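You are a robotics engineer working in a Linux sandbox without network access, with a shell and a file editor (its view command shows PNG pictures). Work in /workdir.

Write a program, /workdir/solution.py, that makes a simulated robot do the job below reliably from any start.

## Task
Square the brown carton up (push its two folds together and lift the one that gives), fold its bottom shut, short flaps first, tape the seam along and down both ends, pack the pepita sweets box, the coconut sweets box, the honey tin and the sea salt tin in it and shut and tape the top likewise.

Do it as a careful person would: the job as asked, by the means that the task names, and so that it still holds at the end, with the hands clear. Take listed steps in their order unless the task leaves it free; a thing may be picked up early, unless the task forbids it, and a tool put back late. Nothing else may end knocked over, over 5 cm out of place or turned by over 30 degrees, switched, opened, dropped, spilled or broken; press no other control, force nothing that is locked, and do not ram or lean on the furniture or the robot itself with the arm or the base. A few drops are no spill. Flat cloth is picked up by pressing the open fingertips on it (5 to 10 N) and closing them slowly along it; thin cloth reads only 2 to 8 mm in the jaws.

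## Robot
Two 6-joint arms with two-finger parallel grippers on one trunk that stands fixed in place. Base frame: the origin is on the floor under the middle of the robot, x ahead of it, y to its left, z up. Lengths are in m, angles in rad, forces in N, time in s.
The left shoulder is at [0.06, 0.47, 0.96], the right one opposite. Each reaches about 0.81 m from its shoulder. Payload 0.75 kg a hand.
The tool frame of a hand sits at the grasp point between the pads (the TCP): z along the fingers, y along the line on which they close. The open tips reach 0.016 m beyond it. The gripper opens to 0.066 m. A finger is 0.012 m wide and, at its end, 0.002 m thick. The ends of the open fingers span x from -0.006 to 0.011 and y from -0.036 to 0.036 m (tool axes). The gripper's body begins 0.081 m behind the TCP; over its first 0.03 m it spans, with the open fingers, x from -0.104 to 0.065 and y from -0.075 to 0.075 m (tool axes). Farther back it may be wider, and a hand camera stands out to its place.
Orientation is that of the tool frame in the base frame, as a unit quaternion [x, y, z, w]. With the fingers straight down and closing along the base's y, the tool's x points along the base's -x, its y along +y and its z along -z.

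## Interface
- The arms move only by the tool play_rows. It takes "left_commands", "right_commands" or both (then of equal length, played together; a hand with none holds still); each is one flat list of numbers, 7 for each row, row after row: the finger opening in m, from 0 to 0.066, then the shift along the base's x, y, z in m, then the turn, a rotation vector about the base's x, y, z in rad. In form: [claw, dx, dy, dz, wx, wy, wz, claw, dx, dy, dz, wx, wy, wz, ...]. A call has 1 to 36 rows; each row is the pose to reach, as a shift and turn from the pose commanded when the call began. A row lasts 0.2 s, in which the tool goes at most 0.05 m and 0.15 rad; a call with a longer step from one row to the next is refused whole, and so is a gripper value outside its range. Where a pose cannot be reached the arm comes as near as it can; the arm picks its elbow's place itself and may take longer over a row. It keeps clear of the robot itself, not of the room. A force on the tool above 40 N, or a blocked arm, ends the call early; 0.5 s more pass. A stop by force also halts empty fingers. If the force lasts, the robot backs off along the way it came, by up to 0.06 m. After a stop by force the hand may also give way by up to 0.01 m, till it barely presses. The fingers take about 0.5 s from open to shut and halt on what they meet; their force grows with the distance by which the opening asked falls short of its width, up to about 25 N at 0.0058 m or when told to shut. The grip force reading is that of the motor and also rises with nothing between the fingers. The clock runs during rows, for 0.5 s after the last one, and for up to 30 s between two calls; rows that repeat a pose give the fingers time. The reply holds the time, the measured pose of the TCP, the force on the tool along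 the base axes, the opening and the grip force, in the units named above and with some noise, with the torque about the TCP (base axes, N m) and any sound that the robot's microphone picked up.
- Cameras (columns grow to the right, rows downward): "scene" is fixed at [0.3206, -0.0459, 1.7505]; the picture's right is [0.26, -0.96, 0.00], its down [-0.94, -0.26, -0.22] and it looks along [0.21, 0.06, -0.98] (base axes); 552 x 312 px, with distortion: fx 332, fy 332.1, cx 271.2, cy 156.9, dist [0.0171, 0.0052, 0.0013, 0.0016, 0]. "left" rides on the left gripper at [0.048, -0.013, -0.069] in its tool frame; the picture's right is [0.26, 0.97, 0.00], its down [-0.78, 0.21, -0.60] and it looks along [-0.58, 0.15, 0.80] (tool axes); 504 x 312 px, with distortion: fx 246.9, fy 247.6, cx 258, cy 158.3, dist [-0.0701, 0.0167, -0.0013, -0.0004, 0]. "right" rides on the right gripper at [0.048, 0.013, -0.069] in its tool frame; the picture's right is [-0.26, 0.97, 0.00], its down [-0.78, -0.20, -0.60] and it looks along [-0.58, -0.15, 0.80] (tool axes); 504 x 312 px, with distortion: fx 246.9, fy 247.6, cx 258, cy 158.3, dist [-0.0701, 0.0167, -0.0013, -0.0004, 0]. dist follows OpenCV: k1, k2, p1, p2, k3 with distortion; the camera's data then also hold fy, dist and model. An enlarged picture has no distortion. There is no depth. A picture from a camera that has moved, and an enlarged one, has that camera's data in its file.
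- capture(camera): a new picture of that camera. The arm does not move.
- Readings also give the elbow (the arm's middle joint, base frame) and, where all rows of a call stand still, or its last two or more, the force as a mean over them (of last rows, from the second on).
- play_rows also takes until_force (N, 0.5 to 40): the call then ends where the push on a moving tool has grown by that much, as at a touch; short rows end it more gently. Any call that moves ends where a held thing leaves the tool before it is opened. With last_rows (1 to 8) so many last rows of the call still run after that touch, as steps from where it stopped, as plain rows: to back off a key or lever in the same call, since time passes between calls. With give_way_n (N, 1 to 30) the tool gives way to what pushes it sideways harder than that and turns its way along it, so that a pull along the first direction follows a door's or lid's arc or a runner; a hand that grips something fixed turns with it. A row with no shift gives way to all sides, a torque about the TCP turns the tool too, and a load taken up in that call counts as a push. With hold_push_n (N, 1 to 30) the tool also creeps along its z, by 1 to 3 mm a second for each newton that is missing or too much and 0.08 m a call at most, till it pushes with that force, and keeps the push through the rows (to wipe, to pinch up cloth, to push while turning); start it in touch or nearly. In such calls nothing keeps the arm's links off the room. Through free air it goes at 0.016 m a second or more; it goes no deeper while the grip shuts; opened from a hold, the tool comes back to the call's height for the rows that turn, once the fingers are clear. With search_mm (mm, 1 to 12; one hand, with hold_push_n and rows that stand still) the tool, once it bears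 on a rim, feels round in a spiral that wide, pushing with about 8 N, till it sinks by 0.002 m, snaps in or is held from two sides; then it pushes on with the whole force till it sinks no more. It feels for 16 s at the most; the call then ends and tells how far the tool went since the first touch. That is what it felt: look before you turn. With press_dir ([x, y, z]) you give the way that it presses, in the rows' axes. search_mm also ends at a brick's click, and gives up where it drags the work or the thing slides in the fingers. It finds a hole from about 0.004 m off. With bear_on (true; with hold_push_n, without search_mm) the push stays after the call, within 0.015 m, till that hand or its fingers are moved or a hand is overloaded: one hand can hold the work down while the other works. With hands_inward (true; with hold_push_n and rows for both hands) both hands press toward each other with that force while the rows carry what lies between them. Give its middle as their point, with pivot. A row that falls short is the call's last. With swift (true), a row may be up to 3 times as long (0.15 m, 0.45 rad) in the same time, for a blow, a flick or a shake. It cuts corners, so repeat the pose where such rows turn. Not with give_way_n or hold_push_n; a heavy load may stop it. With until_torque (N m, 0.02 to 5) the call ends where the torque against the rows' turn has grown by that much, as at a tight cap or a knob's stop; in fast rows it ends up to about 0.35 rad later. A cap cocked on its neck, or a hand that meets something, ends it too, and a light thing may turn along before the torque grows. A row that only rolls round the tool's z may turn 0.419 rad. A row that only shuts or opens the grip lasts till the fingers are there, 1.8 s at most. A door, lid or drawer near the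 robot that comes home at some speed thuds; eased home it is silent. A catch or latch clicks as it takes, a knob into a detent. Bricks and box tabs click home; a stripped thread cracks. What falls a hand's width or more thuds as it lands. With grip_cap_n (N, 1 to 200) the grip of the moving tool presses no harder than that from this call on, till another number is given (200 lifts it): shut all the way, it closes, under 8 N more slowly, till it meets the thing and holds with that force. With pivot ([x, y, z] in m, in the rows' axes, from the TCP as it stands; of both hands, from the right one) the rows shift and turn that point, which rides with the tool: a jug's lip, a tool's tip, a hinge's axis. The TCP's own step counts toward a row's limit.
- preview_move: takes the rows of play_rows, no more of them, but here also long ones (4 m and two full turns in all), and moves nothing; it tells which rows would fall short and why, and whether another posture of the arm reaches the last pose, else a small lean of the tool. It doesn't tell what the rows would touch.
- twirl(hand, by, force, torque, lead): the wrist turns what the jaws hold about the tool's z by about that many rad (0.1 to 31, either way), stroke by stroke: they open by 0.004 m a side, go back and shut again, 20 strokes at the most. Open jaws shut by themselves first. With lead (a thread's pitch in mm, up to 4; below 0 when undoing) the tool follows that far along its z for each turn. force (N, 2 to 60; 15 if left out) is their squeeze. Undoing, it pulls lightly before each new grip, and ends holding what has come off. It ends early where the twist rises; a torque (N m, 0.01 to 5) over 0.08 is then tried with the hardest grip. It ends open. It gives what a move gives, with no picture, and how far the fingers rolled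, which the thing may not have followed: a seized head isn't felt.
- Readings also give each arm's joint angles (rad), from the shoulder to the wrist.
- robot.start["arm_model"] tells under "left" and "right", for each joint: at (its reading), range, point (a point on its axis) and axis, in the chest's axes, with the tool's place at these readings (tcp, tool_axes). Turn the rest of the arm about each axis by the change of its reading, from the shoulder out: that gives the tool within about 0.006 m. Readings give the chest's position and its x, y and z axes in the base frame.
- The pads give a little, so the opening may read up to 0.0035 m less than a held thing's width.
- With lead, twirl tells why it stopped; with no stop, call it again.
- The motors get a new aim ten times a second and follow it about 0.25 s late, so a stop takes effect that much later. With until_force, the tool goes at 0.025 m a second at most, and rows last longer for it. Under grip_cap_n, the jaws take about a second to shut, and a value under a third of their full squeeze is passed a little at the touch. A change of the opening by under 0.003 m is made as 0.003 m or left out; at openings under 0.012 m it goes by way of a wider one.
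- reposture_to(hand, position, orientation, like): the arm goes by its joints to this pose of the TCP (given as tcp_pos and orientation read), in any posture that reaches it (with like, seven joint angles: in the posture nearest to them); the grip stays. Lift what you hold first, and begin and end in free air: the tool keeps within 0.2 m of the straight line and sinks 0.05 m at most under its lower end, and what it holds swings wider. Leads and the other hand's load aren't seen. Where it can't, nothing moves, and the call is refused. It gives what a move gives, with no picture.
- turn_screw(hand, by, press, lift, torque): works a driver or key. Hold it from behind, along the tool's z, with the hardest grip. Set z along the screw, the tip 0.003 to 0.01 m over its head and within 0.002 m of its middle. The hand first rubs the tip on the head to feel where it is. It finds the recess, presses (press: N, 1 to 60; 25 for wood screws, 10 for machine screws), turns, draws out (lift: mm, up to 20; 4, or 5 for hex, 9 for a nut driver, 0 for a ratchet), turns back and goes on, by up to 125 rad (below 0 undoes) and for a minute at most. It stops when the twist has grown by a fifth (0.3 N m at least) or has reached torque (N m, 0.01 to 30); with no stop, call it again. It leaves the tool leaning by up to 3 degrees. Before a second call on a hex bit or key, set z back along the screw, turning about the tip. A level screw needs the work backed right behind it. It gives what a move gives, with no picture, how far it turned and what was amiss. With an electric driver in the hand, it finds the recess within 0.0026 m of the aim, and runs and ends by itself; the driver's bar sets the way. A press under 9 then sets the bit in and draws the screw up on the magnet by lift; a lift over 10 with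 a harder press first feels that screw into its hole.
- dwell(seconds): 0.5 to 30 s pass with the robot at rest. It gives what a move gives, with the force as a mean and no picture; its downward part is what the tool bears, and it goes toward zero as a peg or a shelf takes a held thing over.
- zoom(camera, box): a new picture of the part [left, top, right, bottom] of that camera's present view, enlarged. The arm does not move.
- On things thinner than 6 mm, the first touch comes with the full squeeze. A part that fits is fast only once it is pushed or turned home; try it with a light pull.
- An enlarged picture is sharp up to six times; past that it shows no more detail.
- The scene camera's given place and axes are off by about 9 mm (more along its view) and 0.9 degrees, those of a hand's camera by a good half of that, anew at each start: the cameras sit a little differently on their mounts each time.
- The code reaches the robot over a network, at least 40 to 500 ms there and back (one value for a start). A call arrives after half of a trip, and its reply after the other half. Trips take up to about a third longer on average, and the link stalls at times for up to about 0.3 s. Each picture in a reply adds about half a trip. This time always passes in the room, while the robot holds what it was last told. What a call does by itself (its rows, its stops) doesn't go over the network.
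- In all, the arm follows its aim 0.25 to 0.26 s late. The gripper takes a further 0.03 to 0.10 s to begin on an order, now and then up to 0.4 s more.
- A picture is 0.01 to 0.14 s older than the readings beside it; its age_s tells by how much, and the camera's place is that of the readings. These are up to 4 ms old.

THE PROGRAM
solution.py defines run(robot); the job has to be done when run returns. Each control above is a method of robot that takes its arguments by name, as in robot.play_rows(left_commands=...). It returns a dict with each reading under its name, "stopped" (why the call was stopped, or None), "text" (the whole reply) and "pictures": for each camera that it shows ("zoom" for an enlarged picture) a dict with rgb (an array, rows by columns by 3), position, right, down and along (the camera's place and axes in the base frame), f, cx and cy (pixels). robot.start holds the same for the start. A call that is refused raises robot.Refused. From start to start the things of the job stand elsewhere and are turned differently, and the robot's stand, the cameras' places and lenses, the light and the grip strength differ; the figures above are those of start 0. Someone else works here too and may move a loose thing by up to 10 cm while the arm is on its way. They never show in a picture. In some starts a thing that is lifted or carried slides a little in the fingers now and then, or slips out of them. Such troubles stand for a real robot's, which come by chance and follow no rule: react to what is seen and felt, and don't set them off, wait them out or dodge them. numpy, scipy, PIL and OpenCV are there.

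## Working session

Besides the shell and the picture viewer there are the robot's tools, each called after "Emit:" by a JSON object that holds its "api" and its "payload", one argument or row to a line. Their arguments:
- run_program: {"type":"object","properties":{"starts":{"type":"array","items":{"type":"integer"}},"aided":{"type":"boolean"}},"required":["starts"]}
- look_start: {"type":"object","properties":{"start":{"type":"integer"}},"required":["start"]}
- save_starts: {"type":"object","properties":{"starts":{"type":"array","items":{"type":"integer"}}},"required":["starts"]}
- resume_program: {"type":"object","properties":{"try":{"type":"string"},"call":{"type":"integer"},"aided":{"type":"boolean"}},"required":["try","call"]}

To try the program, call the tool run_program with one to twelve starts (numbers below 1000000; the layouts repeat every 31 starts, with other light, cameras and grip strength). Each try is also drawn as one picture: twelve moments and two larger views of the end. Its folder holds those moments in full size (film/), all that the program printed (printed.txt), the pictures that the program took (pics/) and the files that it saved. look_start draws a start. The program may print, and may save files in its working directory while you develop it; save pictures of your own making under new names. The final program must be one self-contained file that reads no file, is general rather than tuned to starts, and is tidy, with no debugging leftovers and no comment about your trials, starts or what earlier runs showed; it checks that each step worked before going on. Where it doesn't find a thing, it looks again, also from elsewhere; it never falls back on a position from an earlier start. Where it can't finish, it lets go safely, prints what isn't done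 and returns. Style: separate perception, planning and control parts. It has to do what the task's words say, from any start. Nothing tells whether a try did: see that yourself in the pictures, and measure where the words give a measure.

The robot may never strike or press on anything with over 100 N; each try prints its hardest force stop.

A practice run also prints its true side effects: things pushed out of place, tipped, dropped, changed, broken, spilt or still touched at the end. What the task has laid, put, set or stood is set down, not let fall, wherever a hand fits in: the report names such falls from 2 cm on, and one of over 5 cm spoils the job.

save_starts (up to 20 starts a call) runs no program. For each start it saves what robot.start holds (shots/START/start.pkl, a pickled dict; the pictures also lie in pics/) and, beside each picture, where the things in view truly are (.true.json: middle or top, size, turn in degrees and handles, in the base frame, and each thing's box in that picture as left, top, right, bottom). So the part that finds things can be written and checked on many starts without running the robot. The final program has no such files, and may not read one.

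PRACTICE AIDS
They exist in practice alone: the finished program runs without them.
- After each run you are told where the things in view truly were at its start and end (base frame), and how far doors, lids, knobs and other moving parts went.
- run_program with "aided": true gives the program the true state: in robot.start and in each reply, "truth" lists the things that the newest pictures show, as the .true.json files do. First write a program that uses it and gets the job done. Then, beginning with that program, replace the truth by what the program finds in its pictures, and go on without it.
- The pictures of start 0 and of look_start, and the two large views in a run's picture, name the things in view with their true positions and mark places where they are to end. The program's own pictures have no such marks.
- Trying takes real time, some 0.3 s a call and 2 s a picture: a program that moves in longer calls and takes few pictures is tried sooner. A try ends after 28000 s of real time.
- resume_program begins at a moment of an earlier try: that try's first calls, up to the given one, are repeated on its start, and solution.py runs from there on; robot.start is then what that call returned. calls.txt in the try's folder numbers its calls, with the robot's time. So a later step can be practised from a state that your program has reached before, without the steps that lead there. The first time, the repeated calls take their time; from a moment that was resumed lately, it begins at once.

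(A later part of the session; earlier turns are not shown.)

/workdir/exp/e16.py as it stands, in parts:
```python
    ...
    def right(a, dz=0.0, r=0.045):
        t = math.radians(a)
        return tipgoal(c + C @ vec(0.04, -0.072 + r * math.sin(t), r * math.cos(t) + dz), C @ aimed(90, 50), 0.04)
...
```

```bash
cd /workdir; cat part/5_control.py part/7_job.py
```

```text
# ======================================================================================================
# Control
# ======================================================================================================

class Slip(Setback):
    """What a hand held has left it."""


class Arm:
    """One arm's readings and what it was last told. Its orders allow for the joints' give and friction."""

    contact = (0, 0, 0)      # the point that pushes, in the hand's frame

    def __init__(self, side, readings):
        self.side = side
        self.nominal = self.kinematics = Kinematics(side)
        self.read(readings)
        self.opening = min(self.width, OPEN)
        self.carried, self.load = [], []
        self.lose_track()

    def read(self, readings):
        self.q = np.delete(vec(*readings[f'{self.side}_joint angles']), 2)
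        self.force = vec(*readings[f'{self.side}_wrist_force'])
        self.width = readings[f'{self.side}_grip_width']

    def lose_track(self):
        """Take the measured pose for the commanded one, which is not known at the start or after a stop."""
        self.goal_q, self.order = self.q, self.tool_pose(self.q)
        self.push, self.strain, self.trim, self.heading = np.zeros(3), np.zeros(6), np.zeros(6), np.zeros(6)
        self.on_track = False

    @property
    def pose(self):
        return self.kinematics.hand(self.q)

    @property
    def goal(self):
        return self.kinematics.hand(self.goal_q)

    def balls(self):
        return self.kinematics.balls(self.q, self.width, self.carried)

    def tool_pose(self, q):
        return self.nominal.hand(q) @ inverse(FINGERTIPS)

    def postures_along(self, path):
        both = self.kinematics.postures(path)
        q = both[np.abs(both[:, 0] - self.goal_q).sum(1).argmin()]
        if not ((q[1:] > JOINT_LOW) & (q[1:] < JOINT_HIGH) & (np.abs(np.diff(q, axis=0)) < 1)).all():
            raise Setback(f'the {self.side} hand cannot reach')
        return q[1:]

    def orders(self, postures, pushes):
        """The tool poses to command so that the arm goes through the postures, pushing with these forces."""
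        links = self.kinematics.links(postures)
        weight = sum(self.kinematics.torques(links, link, point, -9.81 * mass * Z)
                     for link, mass, point in [*LINK_MASSES, *self.load])
        strains = self.kinematics.torques(links, 6, self.contact, pushes) * JOINT_GIVE
        told = []
        for q, sag, strain in zip(postures, weight * JOINT_GIVE, strains):
            self.heading = np.clip(self.heading + (q + strain - self.goal_q - self.strain) / 0.003, -1, 1)
            self.trim = self.trim * math.exp(-np.abs(q - self.goal_q).max() / 0.3)
            self.goal_q, self.strain = q, strain
            told.append(q + strain - sag + self.heading * JOINT_DRAG + self.trim)
        self.push = pushes[-1]
        return self.tool_pose(np.array(told))


class Rig:
    """Moves the arms and takes the pictures."""

    def __init__(self, robot):
        self.robot = robot
        self.arms = {side: Arm(side, robot.start) for side in SIDES}
        self.calibration = Calibration()
        self.sounds = ''

    def adopt(self, calibration):
        self.calibration = calibration
        for side, arm in self.arms.items():
            arm.kinematics = calibration.arm(side)

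    def call(self, control, sides, **arguments):
        try:
            reply = getattr(self.robot, control)(**arguments)
        except self.robot.Refused as refusal:
            trouble = f'refused: {refusal}'
        else:
            for arm in self.arms.values():
                arm.read(reply)
            self.sounds += str(reply.get('heard', ''))
            trouble = reply['stopped'] or next((key for key in reply if 'out of reach' in key), None)
        if trouble:
            for side in sides:
                self.arms[side].lose_track()
            raise (Slip if 'left the tool' in trouble else Setback)(trouble)

    def play(self, orders, **options):
        """Command these tool poses, in rows no longer than the robot takes."""
        paths = filled_in([np.concatenate([[self.arms[side].order], poses]) for side, poses in orders.items()],
                          0.049, 8.4)
        for first in range(1, len(paths[0]), 36):
            commands = {}
            for side, path in zip(orders, paths):
                arm, poses = self.arms[side], path[first:first + 36]
                rows = np.c_[np.full(len(poses), arm.opening), place_of(poses - arm.order),
                             turn_of(poses @ inverse(arm.order))]
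                commands[f'{side}_commands'], arm.order = rows.ravel().tolist(), poses[-1]
            self.call('play_rows', orders, **commands, **options)

    def follow(self, paths, speed=0.1, pushes=None, openings=None, **options):
        """Lead one hand, or both in step, through poses. A push builds up along the way and stays till the next move."""
        ways = [np.concatenate([[self.arms[side].goal], np.reshape(path, (-1, 4, 4))]) for side, path in paths.items()]
        postures = {side: self.arms[side].postures_along(path)
                    for side, path in zip(paths, filled_in(ways, 0.2 * speed, min(7.0, 2 + 50 * speed)))}
        orders = {}
        for side, q in postures.items():
            arm = self.arms[side]
            arm.opening = (openings or {}).get(side, arm.opening)
            orders[side] = arm.orders(q, np.linspace(arm.push, (pushes or {}).get(side, 0 * Z), len(q) + 1)[1:])
        self.play(orders, **options)

    def move(self, side, path, speed=0.1, push=0 * Z):
        self.follow({side: path}, speed, {side: push})

    def grip(self, side, opening, force=200):
        """Open or close a hand where it stands. The robot takes what gives way in the jaws for lost, so go on then."""
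        goal, push = self.arms[side].goal, self.arms[side].push
        for _ in range(3):
            with contextlib.suppress(Slip):
                self.follow({side: [goal] * 3}, pushes={side: push}, openings={side: opening}, grip_cap_n=force)
                return

    def settle(self, *sides, tolerance=0.0012):
        """Trim the orders till the hands stand at their goals or meet firm resistance."""
        for _ in range(3):
            arms = [arm for arm in map(self.arms.get, sides)
                    if length(place_of(arm.goal - arm.pose)) > tolerance and length(arm.force) < 10]
            for arm in arms:
                arm.trim = arm.trim + 0.8 * np.clip(arm.goal_q - arm.q, -0.03, 0.03)
                arm.heading = np.clip(arm.heading + (arm.goal_q - arm.q) / 0.004, -1, 1)
            if arms:
                self.follow({arm.side: arm.goal for arm in arms}, pushes={arm.side: arm.push for arm in arms})

    def swing(self, side, q):
        """Go to a posture by the joints, which also makes the commanded pose known."""
        arm = self.arms[side]
        arm.order, arm.on_track = arm.orders(q[None], np.zeros((1, 3)))[0], True
        self.call('reposture_to', [side], hand=side, position=place_of(arm.order).tolist(),
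                  orientation=Rotation.from_matrix(arm.order[:3, :3]).as_quat().tolist(),
                  like=np.insert(q, 2, 0).tolist())

    def travel(self, side, route):
        """Go along a route of postures: in rows where the wrist is bent, by the joints where it is straight."""
        arm, way = self.arms[side], []
        for start, end in zip(route, route[1:]):
            hands = arm.kinematics.hand(np.linspace(start, end, 11))
            rows = max(length(np.diff(place_of(hands), axis=0)).max() / 0.0045, np.abs(end - start).max() / 0.25,
                       length(turn_of(hands[1:] @ inverse(hands[:-1]))).max() / 0.0135)
            way.extend(np.linspace(start, end, 2 + int(rows * (1.5 if arm.carried else 1)))[1:])
        bends = np.abs(np.r_[route[0][4], np.array(way)[:, 4]])
        straight = np.minimum(bends[1:], bends[:-1]) < STRAIGHT_WRIST - 0.01
        for by_joints, stretch in itertools.groupby(zip(straight, way), lambda pair: pair[0]):
            q = np.array([posture for _, posture in stretch])
            if by_joints:
                self.swing(side, q[-1])
            else:
                self.play({side: arm.orders(q, np.zeros((len(q), 3)))})
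        if not arm.on_track:
            self.swing(side, route[-1])

    def wait(self, seconds):
        self.call('dwell', [], seconds=seconds)

    def view(self, camera, box=None):
        """A new picture, enlarged from the box if one is given."""
        if box is None:
            picture = self.robot.capture(camera=camera)['pictures'][camera]
        else:
            picture = self.robot.zoom(camera=camera, box=[int(round(edge)) for edge in box])['pictures']['zoom']
        view = View(picture, camera, self.arms[camera].q if camera in SIDES else None)
        view.pose = self.calibration.camera_poses([view])[0]
        view.balls = tuple(map(np.concatenate, zip(*(arm.kinematics.balls(arm.q, arm.width)
                                                     for arm in self.arms.values()))))
        return view


# ======================================================================================================
# The job
# ======================================================================================================

class Job:
    def __init__(self, robot):
        self.rig = Rig(robot)
        self.planner = Planner(self.rig.arms)
        self.lookout = Lookout(self.rig, self.planner)
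        self.left, self.right = self.rig.arms.values()
        self.plans = self.carton = self.gun_home = None

    def approach(self, side, path, opening, touching=('carton',)):
        """Bring a hand to the start of a path, in a posture from which it can follow all of it."""
        ease, q = self.planner.rated(side, path, opening, touching)
        if ease < -0.3:
            raise Setback(f'the {side} hand has no room or reach')
        self.rig.arms[side].opening = opening
        self.lookout.go(side, q)

    def grasp(self, side, name, path, opening, width, force=200, clear=0.06):
        """Close a hand on a thing of about this width at the start of the path along which it is to go."""
        self.approach(side, joined(backed(path[0], clear), path), opening, [name])
        self.rig.move(side, backed(path[0], 0.8 * clear))
        self.rig.settle(side)
        self.lookout.confirm(name, [side])
        self.rig.move(side, path[0], 0.06)
        self.rig.grip(side, 0, force)
        if abs(self.rig.arms[side].width + 0.002 - width) > 0.005:
            raise Setback(f'the {side} hand has missed the {name}')

    def let_go(self, side, opening, clear=0.06):
        self.rig.grip(side, opening)
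        self.rig.move(side, backed(self.rig.arms[side].goal, clear))

    def squeeze(self, paths, force, speed=0.05):
        """Lead both hands along their paths while they push toward each other. Gives their distance."""
        toward = unit(place_of(joined(paths['right'])[-1] - joined(paths['left'])[-1]))
        self.rig.follow(paths, speed, {'left': force * toward, 'right': -force * toward})
        return length(place_of(self.left.pose - self.right.pose))

    def look_around(self):
        self.lookout.survey()
        self.plans = Plans(self.planner, self.lookout.table_z, self.lookout.table_front)
        self.gun_home = self.lookout.poses['tape gun']

    def find_gun(self):
        return self.lookout.find('tape gun', TAPE_GUN, ['right'], range(-50, 51, 10), 0.17)

    def slide_gun(self, gun, spot):
        path = slid(gun, spot) @ ON_HANDLE
        self.grasp('right', 'tape gun', path, 0.05, 0.024)
        self.rig.move('right', path)
        self.let_go('right', 0.05)
        self.lookout.note('tape gun', TAPE_GUN, spot)

    def make_room(self):
        gun = self.find_gun()
        self.slide_gun(gun, self.plans.gun_aside(gun))

    def feel_table(self, poses):
        """How much higher than expected each hand, with its closed tips, finds the table under its pose."""
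        level = self.lookout.table_z + 0.0012
        down = {side: raised(pose, level - 0.002 - pose[2, 3]) for side, pose in poses.items()}
        self.rig.follow(down, 0.05)
        self.rig.follow(down, pushes=dict.fromkeys(poses, -5 * Z))
        return {side: self.rig.arms[side].pose[2, 3] - level for side in poses}

    def square_up(self, attempt=0):
        flat = self.lookout.find('carton', FLAT_CARTON, SIDES, range(-45, 46, 6), 0.2)
        drag = self.plans.dragging_flat(flat)
        if drag is not None:
            self.approach('right', hovering(drag), OPEN)
            self.rig.move('right', drag[0], 0.06)
            self.rig.move('right', drag[0], push=-6 * Z)
            self.rig.move('right', drag, 0.06, -6 * Z)
            self.rig.move('right', raised(drag[-1], 0.05))
            self.lookout.note('carton', FLAT_CARTON, drag[-1] @ inverse(drag[0]) @ flat)
            flat = self.lookout.find('carton', FLAT_CARTON, SIDES, range(-45, 46, 6), 0.2)
        bed, holds = self.plans.squaring(flat, self.plans.work_pose(ON_FLAPS))
        for side in SIDES:
            self.approach(side, squaring(side, holds[side], flat, bed), 0)
        self.lookout.confirm('carton', [])
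        mark('folds')
        lifts = self.feel_table({side: flat @ in_fold(side, holds[side][0], gap=0.014) for side in SIDES})
        lifts['right'] += (0, -0.0015, 0.0015)[attempt % 3]

        def folds(wall, gap=0.0):
            return {side: raised(flat @ in_fold(side, holds[side][0], wall, gap=gap), lifts[side]) for side in SIDES}

        for gap in (0.009, 0.005):
            self.rig.follow(folds(2, gap), 0.03)
            self.rig.settle(*SIDES, tolerance=0.0007)
        misses = dict.fromkeys(SIDES, 0.0)
        for _ in range(3):
            self.rig.follow({side: raised(path, -misses[side]) for side, path in folds(2, (0.005, -0.001)).items()}, 0.02)
            errors = {side: self.rig.arms[side].pose[2, 3] - pose[2, 3] for side, pose in folds(2).items()}
            print('seat', [round(float(e * 1e3), 1) for e in errors.values()], end=' ')
            if max(map(abs, errors.values())) < 0.0008:
                break
            misses = {side: misses[side] + 0.8 * errors[side] for side in SIDES}
        span = self.squeeze({side: raised(path, -misses[side]) for side, path in folds([2, 2, 2, 2.5]).items()}, 12)
        self.squeeze(folds(15), 12, 0.025)
        gain = span - self.squeeze(folds(30), 8)
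        state('30 %.4f %.4f' % (span, gain))
        if not 0.004 < gain < 0.022:
            self.squeeze(folds([15, 3]), 8)
            self.squeeze(folds(2, 0.01), 0)
            raise Setback('the fold has not given')
        self.squeeze(folds([40, 50]), 4)
        self.squeeze(folds([60, 70, LIFTED]), 4)
        paths = {side: overbending(side, holds[side], flat, bed) for side in SIDES}
        for i, force in enumerate((4, 4, 4, 2, 1, 0, 0)):
            self.squeeze({side: raised(paths[side][i], lifts[side]) for side in SIDES}, force, 0.07)
            if i == 2:
                self.rig.wait(12)
        self.rig.follow({side: backed(arm.goal, 0.04) for side, arm in self.rig.arms.items()})
        self.lookout.note('carton', Carton(bed @ LYING).shape, bed @ LYING)
        self.carton = self.lookout.find_carton(Carton(bed @ LYING))

    def stand_up(self):
        standing = self.plans.work_pose(ON_FLAPS)
        path = self.plans.stand_up(self.carton, standing)
        self.grasp('right', 'carton', path, 0.04, CARD, clear=0.045)
        self.rig.move('right', path, 0.08)
        state('up')
        self.let_go('right', 0.03, 0.045)
        self.lookout.note('carton', Carton(standing).shape, standing)
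        self.carton = self.lookout.find_carton(Carton(standing))

    def begin(self, name):
        """Bring the hand that does a stroke over its start. Gives the rest of its path."""
        side, opening = STROKES[name][:2]
        path = self.carton.pose @ self.plans.stroke(name, self.carton.pose)
        self.approach(side, path, opening)
        self.rig.settle(side)
        return path[1:]

    def bear_down(self, side, path, pushes):
        """Lead a hand that pushes on a flap through its poses, harder where it lags behind."""
        for pose, push in zip(path, pushes):
            for effort in (1, 1.35):
                self.rig.move(side, pose, 0.05, effort * (push if np.ndim(push) else -push * Z))
                lag = self.rig.arms[side].pose[2, 3] - pose[2, 3]
                if lag < 0.007:
                    break
            if lag > 0.016:
                raise Setback('a flap has jammed')

    def fold_long(self, flap, path):
        self.bear_down(SIDES[flap == RIGHT], path, LONG_PUSHES @ (self.carton.pose @ HINGES[flap])[:3, :3].T)
        self.note_flaps({flap: 90})

    def note_flaps(self, angles):
        self.carton = self.carton._replace(upper=tuple(angles.get(*item) for item in enumerate(self.carton.upper)))
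        self.lookout.note('carton', self.carton.shape, self.carton.pose)

    def fold_short(self, flap, name):
        side, path = STROKES[name].side, self.begin(name)
        self.lookout.confirm('carton', [])
        self.bear_down(side, path, SHORT_PUSHES)
        self.rig.move(side, easing_off(path))
        self.note_flaps({flap: 48})
        self.carton = self.lookout.find_carton(self.carton, radius=0.05)
        compare('creased'); mark('creased')
        if self.carton.upper[flap] < 30:
            raise Setback(f'could not {name}')

    def nip_near_flap(self, deeper):
        """Bend the near flap so far into the carton that it springs back no farther than to shut."""
        path = raised(self.begin('nip the near flap'), -deeper)
        self.lookout.confirm('carton', ['right'])
        self.rig.move('right', path[:3], 0.06)
        self.bear_down('right', path[3:5], (4, 4))
        self.rig.settle('right', tolerance=0.002)
        self.rig.move('right', path[4], push=-2 * Z)
        self.rig.grip('right', 0.017)
        self.rig.wait(6)
        state('nipped %.4f' % self.right.width)
        self.rig.grip('right', ASTRIDE)
        self.rig.move('right', raised(path[4], 0.1))
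        self.note_flaps({NEAR: 90})
        self.carton = self.lookout.find_carton(self.carton, radius=0.05)
        compare('nipped'); mark('nipped')

    def shut_flaps(self):
        for flap, name in ((FAR, 'fold the far flap'), (NEAR, 'fold the near flap')):
            if self.carton.upper[flap] < 30:
                self.fold_short(flap, name)
        for deeper in (0, 0.004, 0.008, 0.012):
            if self.carton.upper[NEAR] < 85:
                self.nip_near_flap(deeper)
        if self.carton.upper[NEAR] < 84:
            raise Setback('the near flap does not stay down')
        back, far = self.begin('back the carton'), self.begin('hold the far flap')
        self.lookout.confirm('carton', ['right'])
        self.rig.move('left', back, 0.05)
        self.bear_down('right', far, (0, 0, 1, 3, 4.5))
        self.rig.settle('right', tolerance=0.002)
        self.rig.move('left', backed(back[-1], 0.03))
        self.note_flaps({FAR: 95})
        left = self.begin('fold the left flap')
        self.fold_long(LEFT, left)
        self.rig.move('left', left[len(LONG_FOLD):-4], 0.07)
        self.bear_down('left', left[-4:], (0, 2, 4, 7))
        state('locked')
        self.rig.move('right', backed(far[-1], 0.11))
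        self.note_flaps({FAR: 90})
        mark('left down')
        self.fold_long(RIGHT, self.begin('fold the right flap'))
        self.rig.follow({'left': raised(left[-1], 0.025), 'right': self.right.goal}, 0.04, {'right': -13 * Z})
        mark('retake')
        self.bear_down('left', self.begin('hold the flaps'), [4])
        self.rig.follow({'left': self.left.goal, 'right': self.right.goal}, pushes={'left': -14 * Z})
        self.rig.move('right', raised(self.right.goal, 0.06))
        state('held')

    def tape_seam(self, last=False):
        self.carton = self.lookout.find_carton(self.carton, ['right'], 0.03)
        compare('before tape')
        pose, gun = self.carton.pose, self.find_gun()
        spot = self.plans.hoisting_spot(gun, pose)
        sliding, rising = slid(gun, spot) @ ON_HANDLE, hoisting(spot) @ ON_HANDLE
        there, back = carrying_gun(spot, pose)
        self.grasp('right', 'tape gun', joined(sliding, rising, there, pose @ taping(*TAPE_STROKE), back), 0.05, 0.024)
        self.lookout.forget('tape gun')
        self.rig.move('right', sliding)
        self.bear_gun(0.4, rising[:11])
        self.bear_gun(1, joined(rising[11:], there, pose @ taping('before')))
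        self.rig.settle('right')
        state('hoisted %.4f' % self.right.width); mark('hoisted')
        for leg, (_, (push_x, push_z)) in list(TAPE_STROKE.items())[1:]:
            self.rig.sounds = ''
            self.rig.move('right', pose @ taping(leg), 0.04, pose[:3, :3] @ vec(push_x, 0, push_z))
            print(leg, self.rig.sounds, self.right.force.round(), (place_of(self.right.pose - self.right.goal) * 1e3).round(), end='; ')
            if leg in ('onto', 'over', 'along', 'down', 'cut'):
                self.rig.view('right')
            if leg == 'over':
                self.rig.move('left', raised(self.left.goal, 0.04))
                hold = self.begin('hold the carton')
                self.rig.move('left', hold, 0.05)
                self.rig.move('left', hold, push=-12 * Z)
                state('anchored'); mark('anchored')
        self.rig.move('left', raised(self.left.goal, 0.06))
        self.bear_gun(1, joined(back, rising[:10:-1]))
        self.bear_gun(0.4, rising[10:0:-1])
        self.bear_gun(0, rising[0])
        end = self.gun_home if last else gun
        self.rig.move('right', slid(spot, end) @ ON_HANDLE)
        self.let_go('right', 0.05)
        self.lookout.note('tape gun', TAPE_GUN, end)
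        self.carton = self.lookout.find_carton(self.carton)

    def bear_gun(self, share, path):
        """Move the right hand while it bears this share of the tape gun's weight."""
        self.right.load, self.right.carried = [(6, share * GUN_MASS, GUN_BALANCE)], CARRIED_GUN if share else ()
        self.rig.move('right', path, 0.08)

    def turn_over(self):
        end, paths = self.plans.turning(self.carton.pose)
        for side, opening in zip(SIDES, (0, OPEN)):
            self.approach(side, joined(*paths[side]), opening)
        self.rig.follow({side: paths[side][0][1] for side in SIDES})
        self.rig.settle(*SIDES)
        self.lookout.confirm('carton', [])
        self.rig.follow({side: paths[side][0][2] for side in SIDES}, 0.04)
        self.squeeze({side: paths[side][0][[2, 2]] for side in SIDES}, 7)
        state('squeezed')
        self.squeeze({side: paths[side][1][:8] for side in SIDES}, 7, 0.07)
        state('turned')
        self.squeeze({side: paths[side][1][8] for side in SIDES}, 7, 0.04)
        self.rig.follow({side: paths[side][1][9] for side in SIDES}, 0.05)
        self.rig.follow({side: paths[side][1][10] for side in SIDES})
        self.carton = Carton(end, lower=(90,) * 4)
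        self.note_flaps({})
        self.carton = self.lookout.find_carton(self.carton)

    def run(self):
        for step in (self.look_around, self.make_room, self.square_up, self.stand_up, self.shut_flaps, self.tape_seam,
                     self.turn_over):
            step()
            mark(step.__name__)
            compare(step.__name__)


def run(robot):
    Job(robot).run()
```

```bash
cd /workdir; cat tools/lib.py tools/dev.py; ls runs | tail -5; ls runs/063*/ runs/063*/pics | head -40
```

```text
import glob, json, pickle, os, sys, time
for _f in sorted(glob.glob('/workdir/part/*.py')):
    exec(compile(open(_f).read(), _f, 'exec'))
np.set_printoptions(precision=4, suppress=True, linewidth=200)
def rundir(n, st=None): return glob.glob('/workdir/runs/%03d_%s' % (n, '*' if st is None else 'start%d' % st))[0]
def save(path, ims, cols=3):
    h, w = max(i.shape[0] for i in ims), max(i.shape[1] for i in ims)
    ims = [np.pad(i, [(0, h - i.shape[0]), (0, w - i.shape[1]), (0, 0)]) for i in ims]
    ims += [ims[0] * 0] * (-len(ims) % cols)
    cv2.imwrite(path, np.vstack([np.hstack(ims[i:i + cols]) for i in range(0, len(ims), cols)])[:, :, ::-1])
def overlay(view, shape, im=None, k=1):
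    im = cv2.resize(view.rgb, None, fx=k, fy=k, interpolation=cv2.INTER_CUBIC) if im is None else im
    used, _, ev = edge_evidence(shape, view, 0.006)
    P = np.vstack([moved(p, s.edges[:, 0]) for s, p in shape])[used]
    for (u, v), e in zip((view.pixels(P) + 0.5) * k - 0.5, ev[:, 25:36].max(1, initial=0)):
        cv2.circle(im, (int(u * 16), int(v * 16)), 12, (0, 255, 255) if e > 0.25 else (255, 0, 255), -1, cv2.LINE_AA, 4)
    return im
import io, zlib
class _U(pickle.Unpickler):
    def persistent_load(self, k): return globals().get(k)
def thaw(b): return _U(io.BytesIO(zlib.decompress(b))).load()
def load(n, st=None): return thaw(open(rundir(n, st) + '/log.bin', 'rb').read())
def views(n, st=None, lo=0, hi=9999):
    """{call: View}"""
    out = {}; es = [e for e in load(n, st)[0] if 'view' in e]
    fs = sorted(glob.glob(rundir(n, st) + '/pics/*.png'), key=lambda f: int(os.path.basename(f).split('_')[0]))[-len(es):]
    for e, f in zip(es, fs):
        if lo <= e['n'] <= hi:
            v = out[e['n']] = e['view']; v.rgb = cv2.imread(f)[:, :, ::-1].copy(); v.smooth = cv2.GaussianBlur(v.rgb.astype(np.float32) / 255, (0, 0), 0.7); v.entry = e
    return out
def job_at(n, st, call=None):
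    marks = load(n, st)[1]; return thaw(marks[call or max(marks)])[0]


# ---------------------------------------------------------------- development only
import base64, io, pickle, sys, time, traceback, zlib
np.set_printoptions(precision=3, suppress=True, linewidth=200)
DEV = dict(n=0, log=[], truth={}, marks={}, t=0)


class _P(pickle.Pickler):
    def persistent_id(self, o):
        if isinstance(o, Spy): return 'robot'
        if isinstance(o, type) and globals().get(o.__name__) is o and o.__module__ == Rig.__module__: return o.__name__
        if isinstance(o, np.ndarray) and o.size > 100000: return 'none'


class _U(pickle.Unpickler):
    def persistent_load(self, k): return DEV['robot'] if k == 'robot' else None if k == 'none' else globals()[k]


def freeze(o):
    b = io.BytesIO(); _P(b).dump(o); return zlib.compress(b.getvalue())


def thaw(b): return _U(io.BytesIO(zlib.decompress(b))).load()


def where():
    return '>'.join('%s:%d' % (f.name, f.lineno) if f.lineno > JOB_LINE else f.name for f in traceback.extract_stack() if f.filename == Rig.play.__code__.co_filename and f.lineno < DEV_LINE and f.name not in ('run', 'call', 'play', 'follow', '<listcomp>'))


class Spy:
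    def __init__(s, robot):
        s.r, s.start, s.Refused = robot, robot.start, robot.Refused
        s.note('start', {}, robot.start)

    def note(s, name, kw, r):
        for t in r.get('truth', []): DEV['truth'][t['name'].replace('brown carton ', '')] = t
        e = {k: v for k, v in r.items() if k not in ('pictures', 'text', 'arm_model')}
        DEV['t'] = r.get('t', DEV['t'])
        e.update(n=DEV['n'], name=name, where=where())
        if 'job' in DEV: e['arms'] = {k: (a.goal, a.pose, a.push, a.opening) for k, a in DEV['job'].rig.arms.items() if 'left_tcp_pos' not in r or a.read(r) is None}
        DEV['log'].append(e)

    def __getattr__(s, name):
        def f(**kw):
            DEV['n'] += 1
            try: r = getattr(s.r, name)(**kw)
            except s.Refused as e:
                print(DEV['n'], 'REFUSED', name, str(e)[:200], where()); raise
            s.note(name, kw, r)
            return r
        return f


def mark(tag):
    DEV['marks'][DEV['n']] = freeze((DEV['job'], DEV['truth'])); DEV['log'][-1].setdefault('tags', []).append(tag)


def angles(T):
    return ' '.join(''.join(w[0] for w in n.replace('brown carton ', '').replace('back', 'K').split()).upper() + '=%d' % round(t['now']) for n, t in sorted(T.items()) if 'now' in t and abs(t['now']) > 1 and 'back wall' not in n and 'right wall' not in n)


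def state(tag=''):
    T = {t['name']: t for t in DEV['log'][-1].get('truth', [])}; j = DEV['job']
    print(DEV['n'], tag, angles(T), *[(a.force.round(0).astype(int), (place_of(a.pose - a.goal) * 1e3).round().astype(int))[k] for a in (j.left, j.right) for k in (0, 1)])


def compare(tag=''):
    j = DEV['job']; T = DEV['truth']; c = j.carton; t = T.get('brown carton')
    out = '%d t%d %s' % (DEV['n'], DEV['t'], tag)
    if c is not None and t: out += ' carton %s yaw %.1f sk %.0f fl %s | true %s %.1f %s' % (place_of(c.pose), yaw_of(c.pose), c.skew, np.round(c.upper).astype(int), vec(*t['centre']), t['yaw'], angles(T))
    else: out += ' ' + ' '.join('%s %s' % (n[:3], np.r_[1e3 * (place_of(p @ shift(y=-.1 * (n == 'carton'))) - T[m]['centre'])[:2], wrapped(yaw_of(p) - T[m]['yaw'], 90) * ('tin' not in n)].round().astype(int)) for n, p in j.lookout.poses.items() for m in [{'carton': 'brown carton', 'tape gun': 'red tape gun'}.get(n, n)] if m in T) + ' table %.3f %.3f' % (j.lookout.table_z, j.lookout.table_front)
    print(out)


_view = Rig.view
def _logged_view(self, *a):
    v = _view(self, *a); DEV['log'][-1]['view'] = v; return v
Rig.view = _logged_view
_init = Setback.__init__
def _told(self, *a):
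    _init(self, *a); print(DEV['n'], 'SETBACK', str(self)[:160], where())
Setback.__init__ = _told


def run(robot):
    RESUME = min(globals()['RESUME'], key=lambda r: abs(r[2] - robot.start['t']), default=None)
    DEV['n'] = RESUME[0] if RESUME else 0
    robot = DEV['robot'] = Spy(robot)
    if RESUME and RESUME[1]:
        job, DEV['truth'] = thaw(base64.b64decode(RESUME[1]))
    else:
        if 'scene' not in robot.start['pictures']:
            robot.start = {**robot.start, 'pictures': robot.capture(camera='scene')['pictures']}
        job = Job(robot)
    DEV['job'] = job
    try:
        main(job) if 'main' in globals() else job.run()
    except Exception:
        print(''.join(traceback.format_exc().splitlines(True)[-7:]) * (sys.exc_info()[0] is not Setback))
    finally:
        mark('end')
        for e in DEV['log']:
            if 'view' in e: e['view']._colours = {}
        open('log.bin', 'wb').write(freeze((DEV['log'], DEV['marks'])))
        print('calls', DEV['n'], 't', DEV['t'])
059_start5
060_start5
061_start5
062_start5
063_start5
runs/063_start5/:
calls.txt
film
film.png
log.bin
pics
printed.txt
solution.py

runs/063_start5/pics:
378_left.json
378_left.png
381_left.json
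381_left.png
```

```bash
cd /workdir; cat runs/063_start5/printed.txt; python3 -c "
import cv2,numpy as np
a=[cv2.resize(cv2.imread('runs/063_start5/pics/%d_left.png'%n),None,fx=1.6,fy=1.6,interpolation=cv2.INTER_CUBIC) for n in (378,381)]
cv2.imwrite('/tmp/a.png',np.hstack(a))"; cat exp/e17.py; cat runs/042*/printed.txt | head -50
```

```text
304 onto  [ 7.  1. -5.] [-2. -1. 10.] [113.   2. -61.] 80 [0.   0.01] 0.0217 [0.439, -0.017, 0.851]
305 onto  [ 7. -0. -4.] [-6.  1. 10.] [110.   4. -61.] 80 [0.01 0.01] 0.0217 [0.439, -0.017, 0.851]
306 up  [ 4. -0. -6.] [-4.  0. 11.] [109.   5. -40.] 80 [0.02 0.  ] 0.0218 [0.439, -0.017, 0.851]
307 up  [ 4. -0. -6.] [-3. -0. 11.] [110.   5. -20.] 80 [0.01 0.  ] 0.0218 [0.439, -0.017, 0.851]
308 up  [ 2. -0. -6.] [-1. -1. 12.] [109.   7.  -2.] 81 [ 0.01 -0.  ] 0.0218 [0.439, -0.017, 0.851]
309 round rip [ 8.  1. -3.] [-0. -0. 11.] [101.  -7.   8.] 71 [-0.02  0.  ] 0.0219 [0.439, -0.016, 0.852]
310 bear  [ 8.  1. -2.] [-1.  0. 10.] [92. -9.  5.] 67 [-0.03  0.01] 0.0226 [0.439, -0.016, 0.851]
311 over rip [3. 1. 0.] [ 1. -1. 11.] [25.  3.  6.] 60 [0.01 0.01] 0.0235 [0.432, -0.015, 0.851]
319 along rip, snap [ 0.  1. -2.] [-1. -1. 10.] [-107.    1.    2.] 37 [0.01 0.01] 0.0229 [0.432, -0.015, 0.851]
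320 beyond rip [0. 1. 3.] [-1. -0. 12.] [-115.    6.    1.] 34 [ 0.01 -0.02] 0.0227 [0.432, -0.016, 0.851]
321 against rip [-1. -0.  5.] [ 3. -1. 13.] [-96.  -1.   0.] 33 [-0.03 -0.03] 0.0228 [0.432, -0.016, 0.851]
322 down  [-1. -1.  7.] [ 3.  0. 12.] [-93.   0. -15.] 33 [-0.03 -0.04] 0.0244 [0.432, -0.016, 0.851]
323 down  [-2.  0.  7.] [ 3. -0. 12.] [-92.   2. -34.] 33 [-0.03 -0.04] 0.0263 [0.432, -0.015, 0.851]
324 cut rip [-2.  0.  6.] [ 2. -2. 12.] [-90.   7. -25.] 45 [-0.02 -0.06] 0.0264 [0.432, -0.015, 0.851]
325 cut rip [-2. -2. 11.] [ 3.  0. 12.] [-87.   9. -17.] 54 [-0.02 -0.07] 0.0264 [0.432, -0.015, 0.851]
326 cut  [-4. -1. 16.] [ 3.  0. 12.] [-89.  12. -17.] 61 [-0.01 -0.08] 0.0277 [0.432, -0.015, 0.851]
327 cut  [-3. -2. 18.] [ 2.  1. 12.] [-89.  14. -12.] 67 [-0.02 -0.09] 0.0281 [0.432, -0.015, 0.851]
328 off  [ 3. -2. 13.] [-4.  1. 11.] [-122.   14.  -22.] 60 [-0.   -0.08] 0.0285 [0.432, -0.016, 0.851]
329 off snap [ 1. -0. -6.] [-2.  1. 12.] [-147.   -0.   47.] 55 [-0.  0.] 0.0221 [0.432, -0.016, 0.851]
890 0.18578780982448437
1219 0.7315787061912573
calls 337 t 511.5

def main(rig):
    sc = rig.mem['sc']; c, C = rig.mem['c']; T = -C[:, 0]
    rig.R.point = rig.mem['grip'][1].T @ (ROLLER - rig.mem['grip'][0])
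    def to(*gs, step=0.008):
        rig.play({'right': gun_path(rig, *[(c + C @ vec(x, -0.015, z), gun_R(T, math.radians(pitch))) for x, z, pitch in gs], step=step, turn=0.06)}); gst(rig)
    to((0.125, -0.065, 80), (0.092, -0.065, 80))
    to((0.092, -0.005, 80))
    to((0.07, -0.004, 75), (0.03, -0.005, 65))
    p = rig.L.gp.copy()
    rig.go('left', p + Z * 0.04); rig.go('left', p + C @ vec(0, 0.09, 0.04))
    to((-0.04, -0.005, 50), (-0.095, -0.005, 25))
    rig.go('left', p + C @ vec(0.085, 0.09, 0.04)); rig.go('left', p + C @ vec(0.085, 0, 0.04)); rig.go('left', p + C @ vec(0.085, 0.005, -0.005), step=0.008)
    to((-0.11, -0.012, 25), (-0.11, -0.02, 25))
    to((-0.092, -0.02, 25))
    to((-0.092, -0.055, 25))
    for pitch in (40, 50, 60, 70):
        to((-0.095, -0.055, pitch))
    to((-0.095, -0.065, 70))
    to((-0.095, -0.075, 70))
    to((-0.15, -0.075, 60))
    rig.go('left', rig.L.gp + Z * 0.06); rig.go('left', rig.L.gp + vec(0, 0.2, 0.02))
    look(rig, 'left', vec(0.22, 0.1, 0.92), vec(0.3, -0.09, 0.86))
197  roller [117. -12. -57.] aim [ 92. -15. -65.] pitch 77 axis [-0.   -0.07] [ 9.8  1.8 -3.7] [-2.3  1.4 13.2] [0.412, -0.085, 0.896] [87.7, 90.3] 
198  roller [111. -10.   4.] aim [ 92. -15.  -5.] pitch 77 axis [ 0.01 -0.06] [ 2.8 -0.4 -3. ] [-0.2  1.8 13. ] [0.412, -0.085, 0.896] [87.7, 90.3] {'heard': 'rip'}
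199  roller [33. -6. 15.] aim [ 30. -15.  -5.] pitch 64 axis [ 0.   -0.03] [1.3 0.9 0.8] [-1.9  1.4 14. ] [0.412, -0.085, 0.896] [87.8, 90.3] {'heard': 'rip, rip'}
202  roller [-87.  -8.  14.] aim [-95. -15.  -5.] pitch 20 axis [ 0.01 -0.  ] [ 0.6 -0.2  2.9] [ 0.9 -2.1 -0.9] [0.412, -0.081, 0.896] [88.0, 90.3] {'heard': 'rip, rip, rip'}
206  roller [-120.  -15.  -30.] aim [-110.  -15.  -20.] pitch 27 axis [-0.03  0.01] [ 0.   0.2 -3.7] [-5.4  3.4 17.1] [0.413, -0.086, 0.896] [88.0, 90.3] 
207  roller [-109.  -14.  -35.] aim [-92. -15. -20.] pitch 28 axis [-0.02  0.02] [-4.9 -0.1 -4.6] [-2.6  2.1 16.4] [0.416, -0.085, 0.896] [88.0, 90.3] {'heard': 'rip'}
208  roller [-110.  -16.  -71.] aim [-92. -15. -55.] pitch 29 axis [-0.02  0.02] [-5.5  1.1 -1.4] [-2.1  1.1 16.4] [0.417, -0.085, 0.896] [88.0, 90.3] 
209  roller [-110.  -18.  -66.] aim [-95. -15. -55.] pitch 44 axis [-0.02  0.02] [-1.4  1.1 -5. ] [-3.4  2.1 16.7] [0.417, -0.085, 0.896] [88.0, 90.3] 
210  roller [-111.  -19.  -60.] aim [-95. -15. -55.] pitch 53 axis [-0.03  0.04] [-2.7  1.4 -5.1] [-3.5  1.6 17.3] [0.417, -0.085, 0.896] [88.0, 90.3] 
211  roller [-125.  -14.  -58.] aim [-95. -15. -55.] pitch 65 axis [-0.    0.04] [-8.  -2.   0.8] [-3.6  1.3 16.5] [0.417, -0.085, 0.896] [88.0, 90.3] {'heard': 'snap'}
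212  roller [-126.   -3.  -45.] aim [-95. -15. -55.] pitch 74 axis [0.01 0.01] [-9.2 -1.3  2.2] [-2.3  0.3 16.1] [0.418, -0.085, 0.896] [88.0, 90.3] 
213  roller [-128.   -3.  -45.] aim [-95. -15. -65.] pitch 75 axis [-0.01  0.03] [-8.1 -0.2  8.3] [-1.  -0.3 16.8] [0.418, -0.085, 0.896] [88.0, 90.3] 
214  roller [-133.   -5.  -50.] aim [-95. -15. -75.] pitch 76 axis [-0.01  0.05] [-11.2   0.4  12. ] [-1.7  0.8 16.4] [0.418, -0.085, 0.896] [88.0, 90.3] 
215  roller [-169.  -19.  -71.] aim [-150.  -15.  -75.] pitch 65 axis [-0.04  0.05] [-0.1  2.3 -4. ] [-3.2  2.2 17.4] [0.418, -0.085, 0.896] [88.0, 90.3] 
```

View /tmp/a.png

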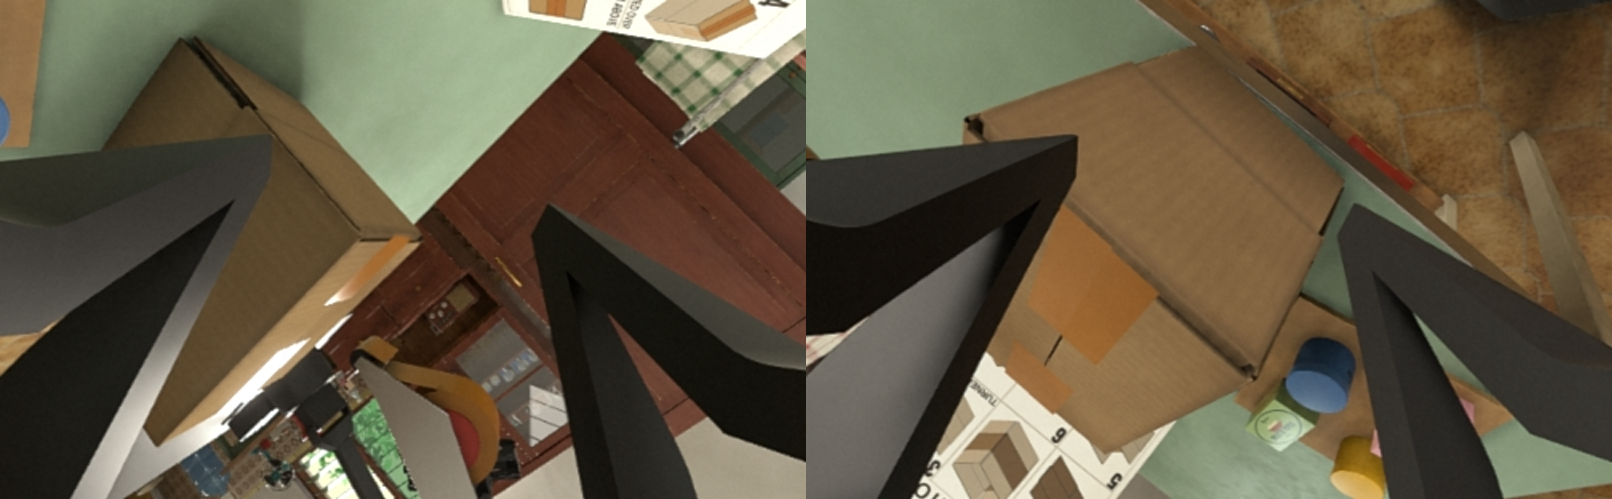

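```bash
cd /workdir; ls runs/061_start5/pics | grep png | tr '\n' ' '; tail -12 runs/061_start5/printed.txt; python3 -c "
import cv2,numpy as np,glob
fs=[f for f in sorted(glob.glob('runs/061_start5/pics/*right.png'))]
print(fs)
"; for r in 037 038 039 040 041; do echo == $r; grep -h roller runs/${r}_*/printed.txt | head -5 | cut -c1-170; done
```

```text
237_zoom.png 240_right.png 241_zoom.png 256_left.png 260_right.png 261_zoom.png 271_right.png 272_zoom.png 322_right.png 323_zoom.png 326_right.png 327_zoom.png 333_right.png 334_zoom.png 345_right.png 350_right.png 360_right.png 364_right.png 366_right.png 380_left.png 383_right.png 384_zoom.png 392_zoom.png 405_left.png 410_right.png 411_zoom.png 226 t344 nipped carton [ 0.43  -0.089  0.85 ] yaw -5.1 sk 2 fl [45 -2 91  0] | true [ 0.439 -0.017  0.851] 175.0 LBF=45 LW=88 RBF=92
261 locked FBF=90 LBF=98 LW=87 RBF=92 [-1  2  7] [2 1 0] [ 0 -1  3] [-1  2 -2]
280 held KBF=90 FBF=89 LBF=90 LW=87 RBF=92 [ 1  0 11] [-2 -1  1] [ 0  0 -1] [-1  0 -3]
280 t412 shut_flaps carton [ 0.43  -0.089  0.85 ] yaw -5.1 sk 2 fl [90 90 91 90] | true [ 0.439 -0.017  0.851] 175.0 KBF=90 FBF=89 LBF=90 LW=87 RBF=92
284 t416 before tape carton [ 0.43  -0.089  0.85 ] yaw -5.4 sk 3 fl [90 91 90 90] | true [ 0.439 -0.017  0.851] 175.0 KBF=90 FBF=89 LBF=90 LW=87 RBF=92
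303 hoisted 0.0217 KBF=90 FBF=89 LBF=90 LW=87 RBF=92 [ 0 -1 12] [-2  0  1] [-2 -2 -3] [ 0  0 -1]
onto  [ 7.  0. -5.] [-0.  2. -6.]; up  [ 4. -1. -6.] [-2.  3. -4.]; round  [ 4.  2. -1.] [-4.  6.  1.]; bear rip [3. 1. 3.] [-3.  3.  5.]; over rip, rip [2. 1. 3.] [-4.  3.  6.]; 317 anchored KBF=90 FBF=90 FTF=2 LBF=90 LW=87 RBF=92 [ 0 -2 10] [2 2 2] [2 1 2] [-6  4  5]
along rip, rip, rip, rip [1. 1. 0.] [-6.  2.  1.]; beyond  [ 0.  0. -2.] [-2.  1. -5.]; against rip [-5. -1. -3.] [-0. -0. -8.]; down  [-3.  0. -2.] [ 4. -1. -3.]; cut  [-7.  1.  1.] [-11.   5.   5.]; off snap [ 0.  0. -6.] [-1.  0. -4.]; 341 t523 tape_seam carton [ 0.436 -0.083  0.85 ] yaw -2.7 sk 3 fl [87 96 89 89] | true [ 0.442 -0.01   0.851] 177.0 KBF=90 FBF=90 FTF=1 LBF=90 LW=87 RBF=92
351 squeezed KBF=90 FBF=90 FTF=1 LBF=90 LW=87 RBF=92 [ 0 10  1] [ 3  2 -1] [ -1 -11   1] [ 4 -2  1]
353 turned KBF=90 FBF=90 FTF=1 LBF=90 LW=87 RBF=90 [-1 11  3] [-1  1  2] [ -2 -10   3] [ 2 -2  2]
367 t570 turn_over carton [ 0.439 -0.082  0.783] yaw -2.2 sk -2 fl [0 1 0 0] | true [ 0.438 -0.009  0.782] -2.0 KBF=90 FBF=90 FTF=1 LBF=90 LW=87 RBF=90
calls 367 t 570.1
['runs/061_start5/pics/240_right.png', 'runs/061_start5/pics/260_right.png', 'runs/061_start5/pics/271_right.png', 'runs/061_start5/pics/322_right.png', 'runs/061_start5/pics/326_right.png', 'runs/061_start5/pics/333_right.png', 'runs/061_start5/pics/345_right.png', 'runs/061_start5/pics/350_right.png', 'runs/061_start5/pics/360_right.png', 'runs/061_start5/pics/364_right.png', 'runs/061_start5/pics/366_right.png', 'runs/061_start5/pics/383_right.png', 'runs/061_start5/pics/410_right.png']
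== 037
197  roller [124.  -7. -65.] aim [131. -18. -68.] pitch 82 axis [ 0.02 -0.05] [ 4.   1.7 -3.9] [-2.   2.1 12.9] [0.412, -0.084, 0.896] [87.7, 90.3] 
198  roller [117.  -8. -64.] aim [121. -18. -68.] pitch 82 axis [ 0.02 -0.05] [ 5.7  1.8 -3.7] [-2.   3.1 14.4] [0.412, -0.084, 0.896] [87.7, 90.3] 
199  roller [117.  -8. -62.] aim [114. -18. -68.] pitch 81 axis [ 0.02 -0.06] [ 6.2  2.7 -4.7] [-3.   2.2 14.4] [0.412, -0.084, 0.896] [87.7, 90.3] 
201  roller [117.  -8. -35.] aim [115. -18. -40.] pitch 81 axis [ 0.02 -0.06] [ 2.9  0.  -5.6] [-1.8  2.3 13.6] [0.412, -0.084, 0.896] [87.7, 90.3] 
202  roller [116.  -8.  -0.] aim [117. -18. -10.] pitch 81 axis [ 0.02 -0.06] [-2.6 -1.2 -3.8] [-2.2  2.4 13.2] [0.412, -0.084, 0.896] [87.7, 90.3] 
== 038
211  roller [-99.  -7.  10.] aim [-103.  -22.   -5.] pitch 21 axis [ 0.06 -0.01] [0.3 0.  1.8] [ 0.9 -2.2 -1.1] [0.405, -0.08, 0.9] [89.8, 90.3] {'heard': 'rip, rip, rip'
215  roller [-116.  -18.  -37.] aim [-111.  -22.  -30.] pitch 26 axis [0.01 0.  ] [-1.5  0.3 -2.6] [-2.3  2.9 16.5] [0.412, -0.086, 0.896] [89.9, 90.3] 
216  roller [-114.  -16.  -72.] aim [-108.  -22.  -65.] pitch 26 axis [0.02 0.  ] [-1.8  0.6 -1.9] [-2.5  2.3 16.4] [0.412, -0.086, 0.896] [89.9, 90.3] 
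218  roller [-119.  -21.  -69.] aim [-113.  -22.  -65.] pitch 36 axis [0. 0.] [ 0.5  0.9 -4.5] [-2.6  2.1 16.8] [0.412, -0.086, 0.896] [89.9, 90.3] 
219  roller [-123.  -16.  -67.] aim [-113.  -22.  -65.] pitch 47 axis [ 0.02 -0.  ] [-1.1  0.  -4.2] [-1.9  2.4 16.3] [0.412, -0.086, 0.896] [89.8, 90.3] 
== 039
227  roller [-168.  -20.  -60.] aim [-163.  -22.  -65.] pitch 66 axis [-0.01  0.02] [ 1.   1.3 -4.2] [ 2.6 -1.6 -1.2] [0.412, -0.081, 0.896] [89.8, 90.3] 
234  roller [-170.  -19.  -61.] aim [-163.  -22.  -65.] pitch 67 axis [-0.    0.01] [ 0.9  1.2 -3.6] [-4.   1.1  0.6] [0.412, -0.081, 0.896] [89.8, 90.3] 
== 040
227  roller [-168.  -20.  -60.] aim [-163.  -22.  -65.] pitch 66 axis [-0.01  0.02] [ 1.   1.3 -4.2] [ 2.6 -1.6 -1.2] [0.412, -0.081, 0.896] [89.8, 90.3] 
233  roller [-170.  -21.  -61.] aim [-163.  -22.  -65.] pitch 67 axis [-0.01  0.02] [ 1.5  1.3 -3.7] [-3.8  1.7  0. ] [0.412, -0.081, 0.896] [89.8, 90.3] 
== 041
198  roller [119.  -0. -54.] aim [120. -12. -60.] pitch 81 axis [ 0.02 -0.06] [ 6.2  2.2 -3.4] [-8.2  5.2 25.1] [0.414, -0.095, 0.895] [86.4, 90.3] 
199  roller [119. -10. -52.] aim [100. -12. -60.] pitch 77 axis [ 0.01 -0.05] [ 8.3  2.1 -4.3] [-8.3  3.3 24.6] [0.414, -0.095, 0.895] [86.4, 90.3] {'heard': 'rip'}
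200  roller [120. -12. -53.] aim [ 85. -12. -60.] pitch 74 axis [ 0.01 -0.07] [11.5  1.6 -4.4] [-7.1  3.9 24.5] [0.414, -0.095, 0.895] [86.4, 90.3] 
201  roller [119. -12. -34.] aim [ 85. -12. -40.] pitch 74 axis [ 0.01 -0.07] [ 6.7  0.8 -5.9] [-8.5  4.3 25.5] [0.414, -0.095, 0.895] [86.4, 90.3] {'heard': 'rip'}
202  roller [118. -13. -16.] aim [ 85. -12. -20.] pitch 74 axis [ 0.   -0.06] [ 5.7 -0.2 -5.6] [-8.   4.1 26.8] [0.414, -0.096, 0.895] [86.3, 90.3] {'heard': 'rip'}
```

```bash
cd /workdir; python3 -c "
import cv2,numpy as np
a=[cv2.resize(cv2.imread('runs/061_start5/pics/%d_right.png'%n),None,fx=1.6,fy=1.6,interpolation=cv2.INTER_CUBIC) for n in (345,350,364,366)]
cv2.imwrite('/tmp/a.png',np.vstack([np.hstack(a[:2]),np.hstack(a[2:])]))"; grep -h roller runs/037_*/printed.txt | cut -c1-200; grep -n "TAPE_GUN\|ROLLER" part/2_shapes.py
```

```text
197  roller [124.  -7. -65.] aim [131. -18. -68.] pitch 82 axis [ 0.02 -0.05] [ 4.   1.7 -3.9] [-2.   2.1 12.9] [0.412, -0.084, 0.896] [87.7, 90.3] 
198  roller [117.  -8. -64.] aim [121. -18. -68.] pitch 82 axis [ 0.02 -0.05] [ 5.7  1.8 -3.7] [-2.   3.1 14.4] [0.412, -0.084, 0.896] [87.7, 90.3] 
199  roller [117.  -8. -62.] aim [114. -18. -68.] pitch 81 axis [ 0.02 -0.06] [ 6.2  2.7 -4.7] [-3.   2.2 14.4] [0.412, -0.084, 0.896] [87.7, 90.3] 
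201  roller [117.  -8. -35.] aim [115. -18. -40.] pitch 81 axis [ 0.02 -0.06] [ 2.9  0.  -5.6] [-1.8  2.3 13.6] [0.412, -0.084, 0.896] [87.7, 90.3] 
202  roller [116.  -8.  -0.] aim [117. -18. -10.] pitch 81 axis [ 0.02 -0.06] [-2.6 -1.2 -3.8] [-2.2  2.4 13.2] [0.412, -0.084, 0.896] [87.7, 90.3] 
203  roller [114.  -8.   3.] aim [113. -18.  -2.] pitch 81 axis [ 0.01 -0.05] [ 2.5  0.9 -3.8] [-2.1  2.6 13.3] [0.412, -0.084, 0.896] [87.7, 90.3] 
204  roller [107. -12.  10.] aim [ 94. -18.  -4.] pitch 74 axis [ 0.01 -0.06] [5.8 1.4 0.3] [-1.6  2.8 14.4] [0.412, -0.084, 0.896] [87.7, 90.3] 
206  roller [73. -1. 14.] aim [ 69. -18.  -5.] pitch 68 axis [ 0.04 -0.08] [2.  0.5 1.5] [-2.1  1.4 14.1] [0.412, -0.084, 0.896] [89.8, 90.3] 
207  roller [43. -0. 13.] aim [ 39. -18.  -5.] pitch 63 axis [ 0.05 -0.07] [2.3 1.4 1.6] [-1.2  1.2 14.2] [0.412, -0.084, 0.896] [89.8, 90.3] 
216:GUN_HALF_THICK, ROLLER_RADIUS = 0.029, 0.012
217:ROLLER = shift(0.1415, -0.0505)
218:TAPE_GUN = [(cylinder(0.036, 0.02, 0.026, 'red'), shift(0.038, 0.0095)),
220:            (cylinder(ROLLER_RADIUS, -0.026, 0.026, 'black'), ROLLER),
```

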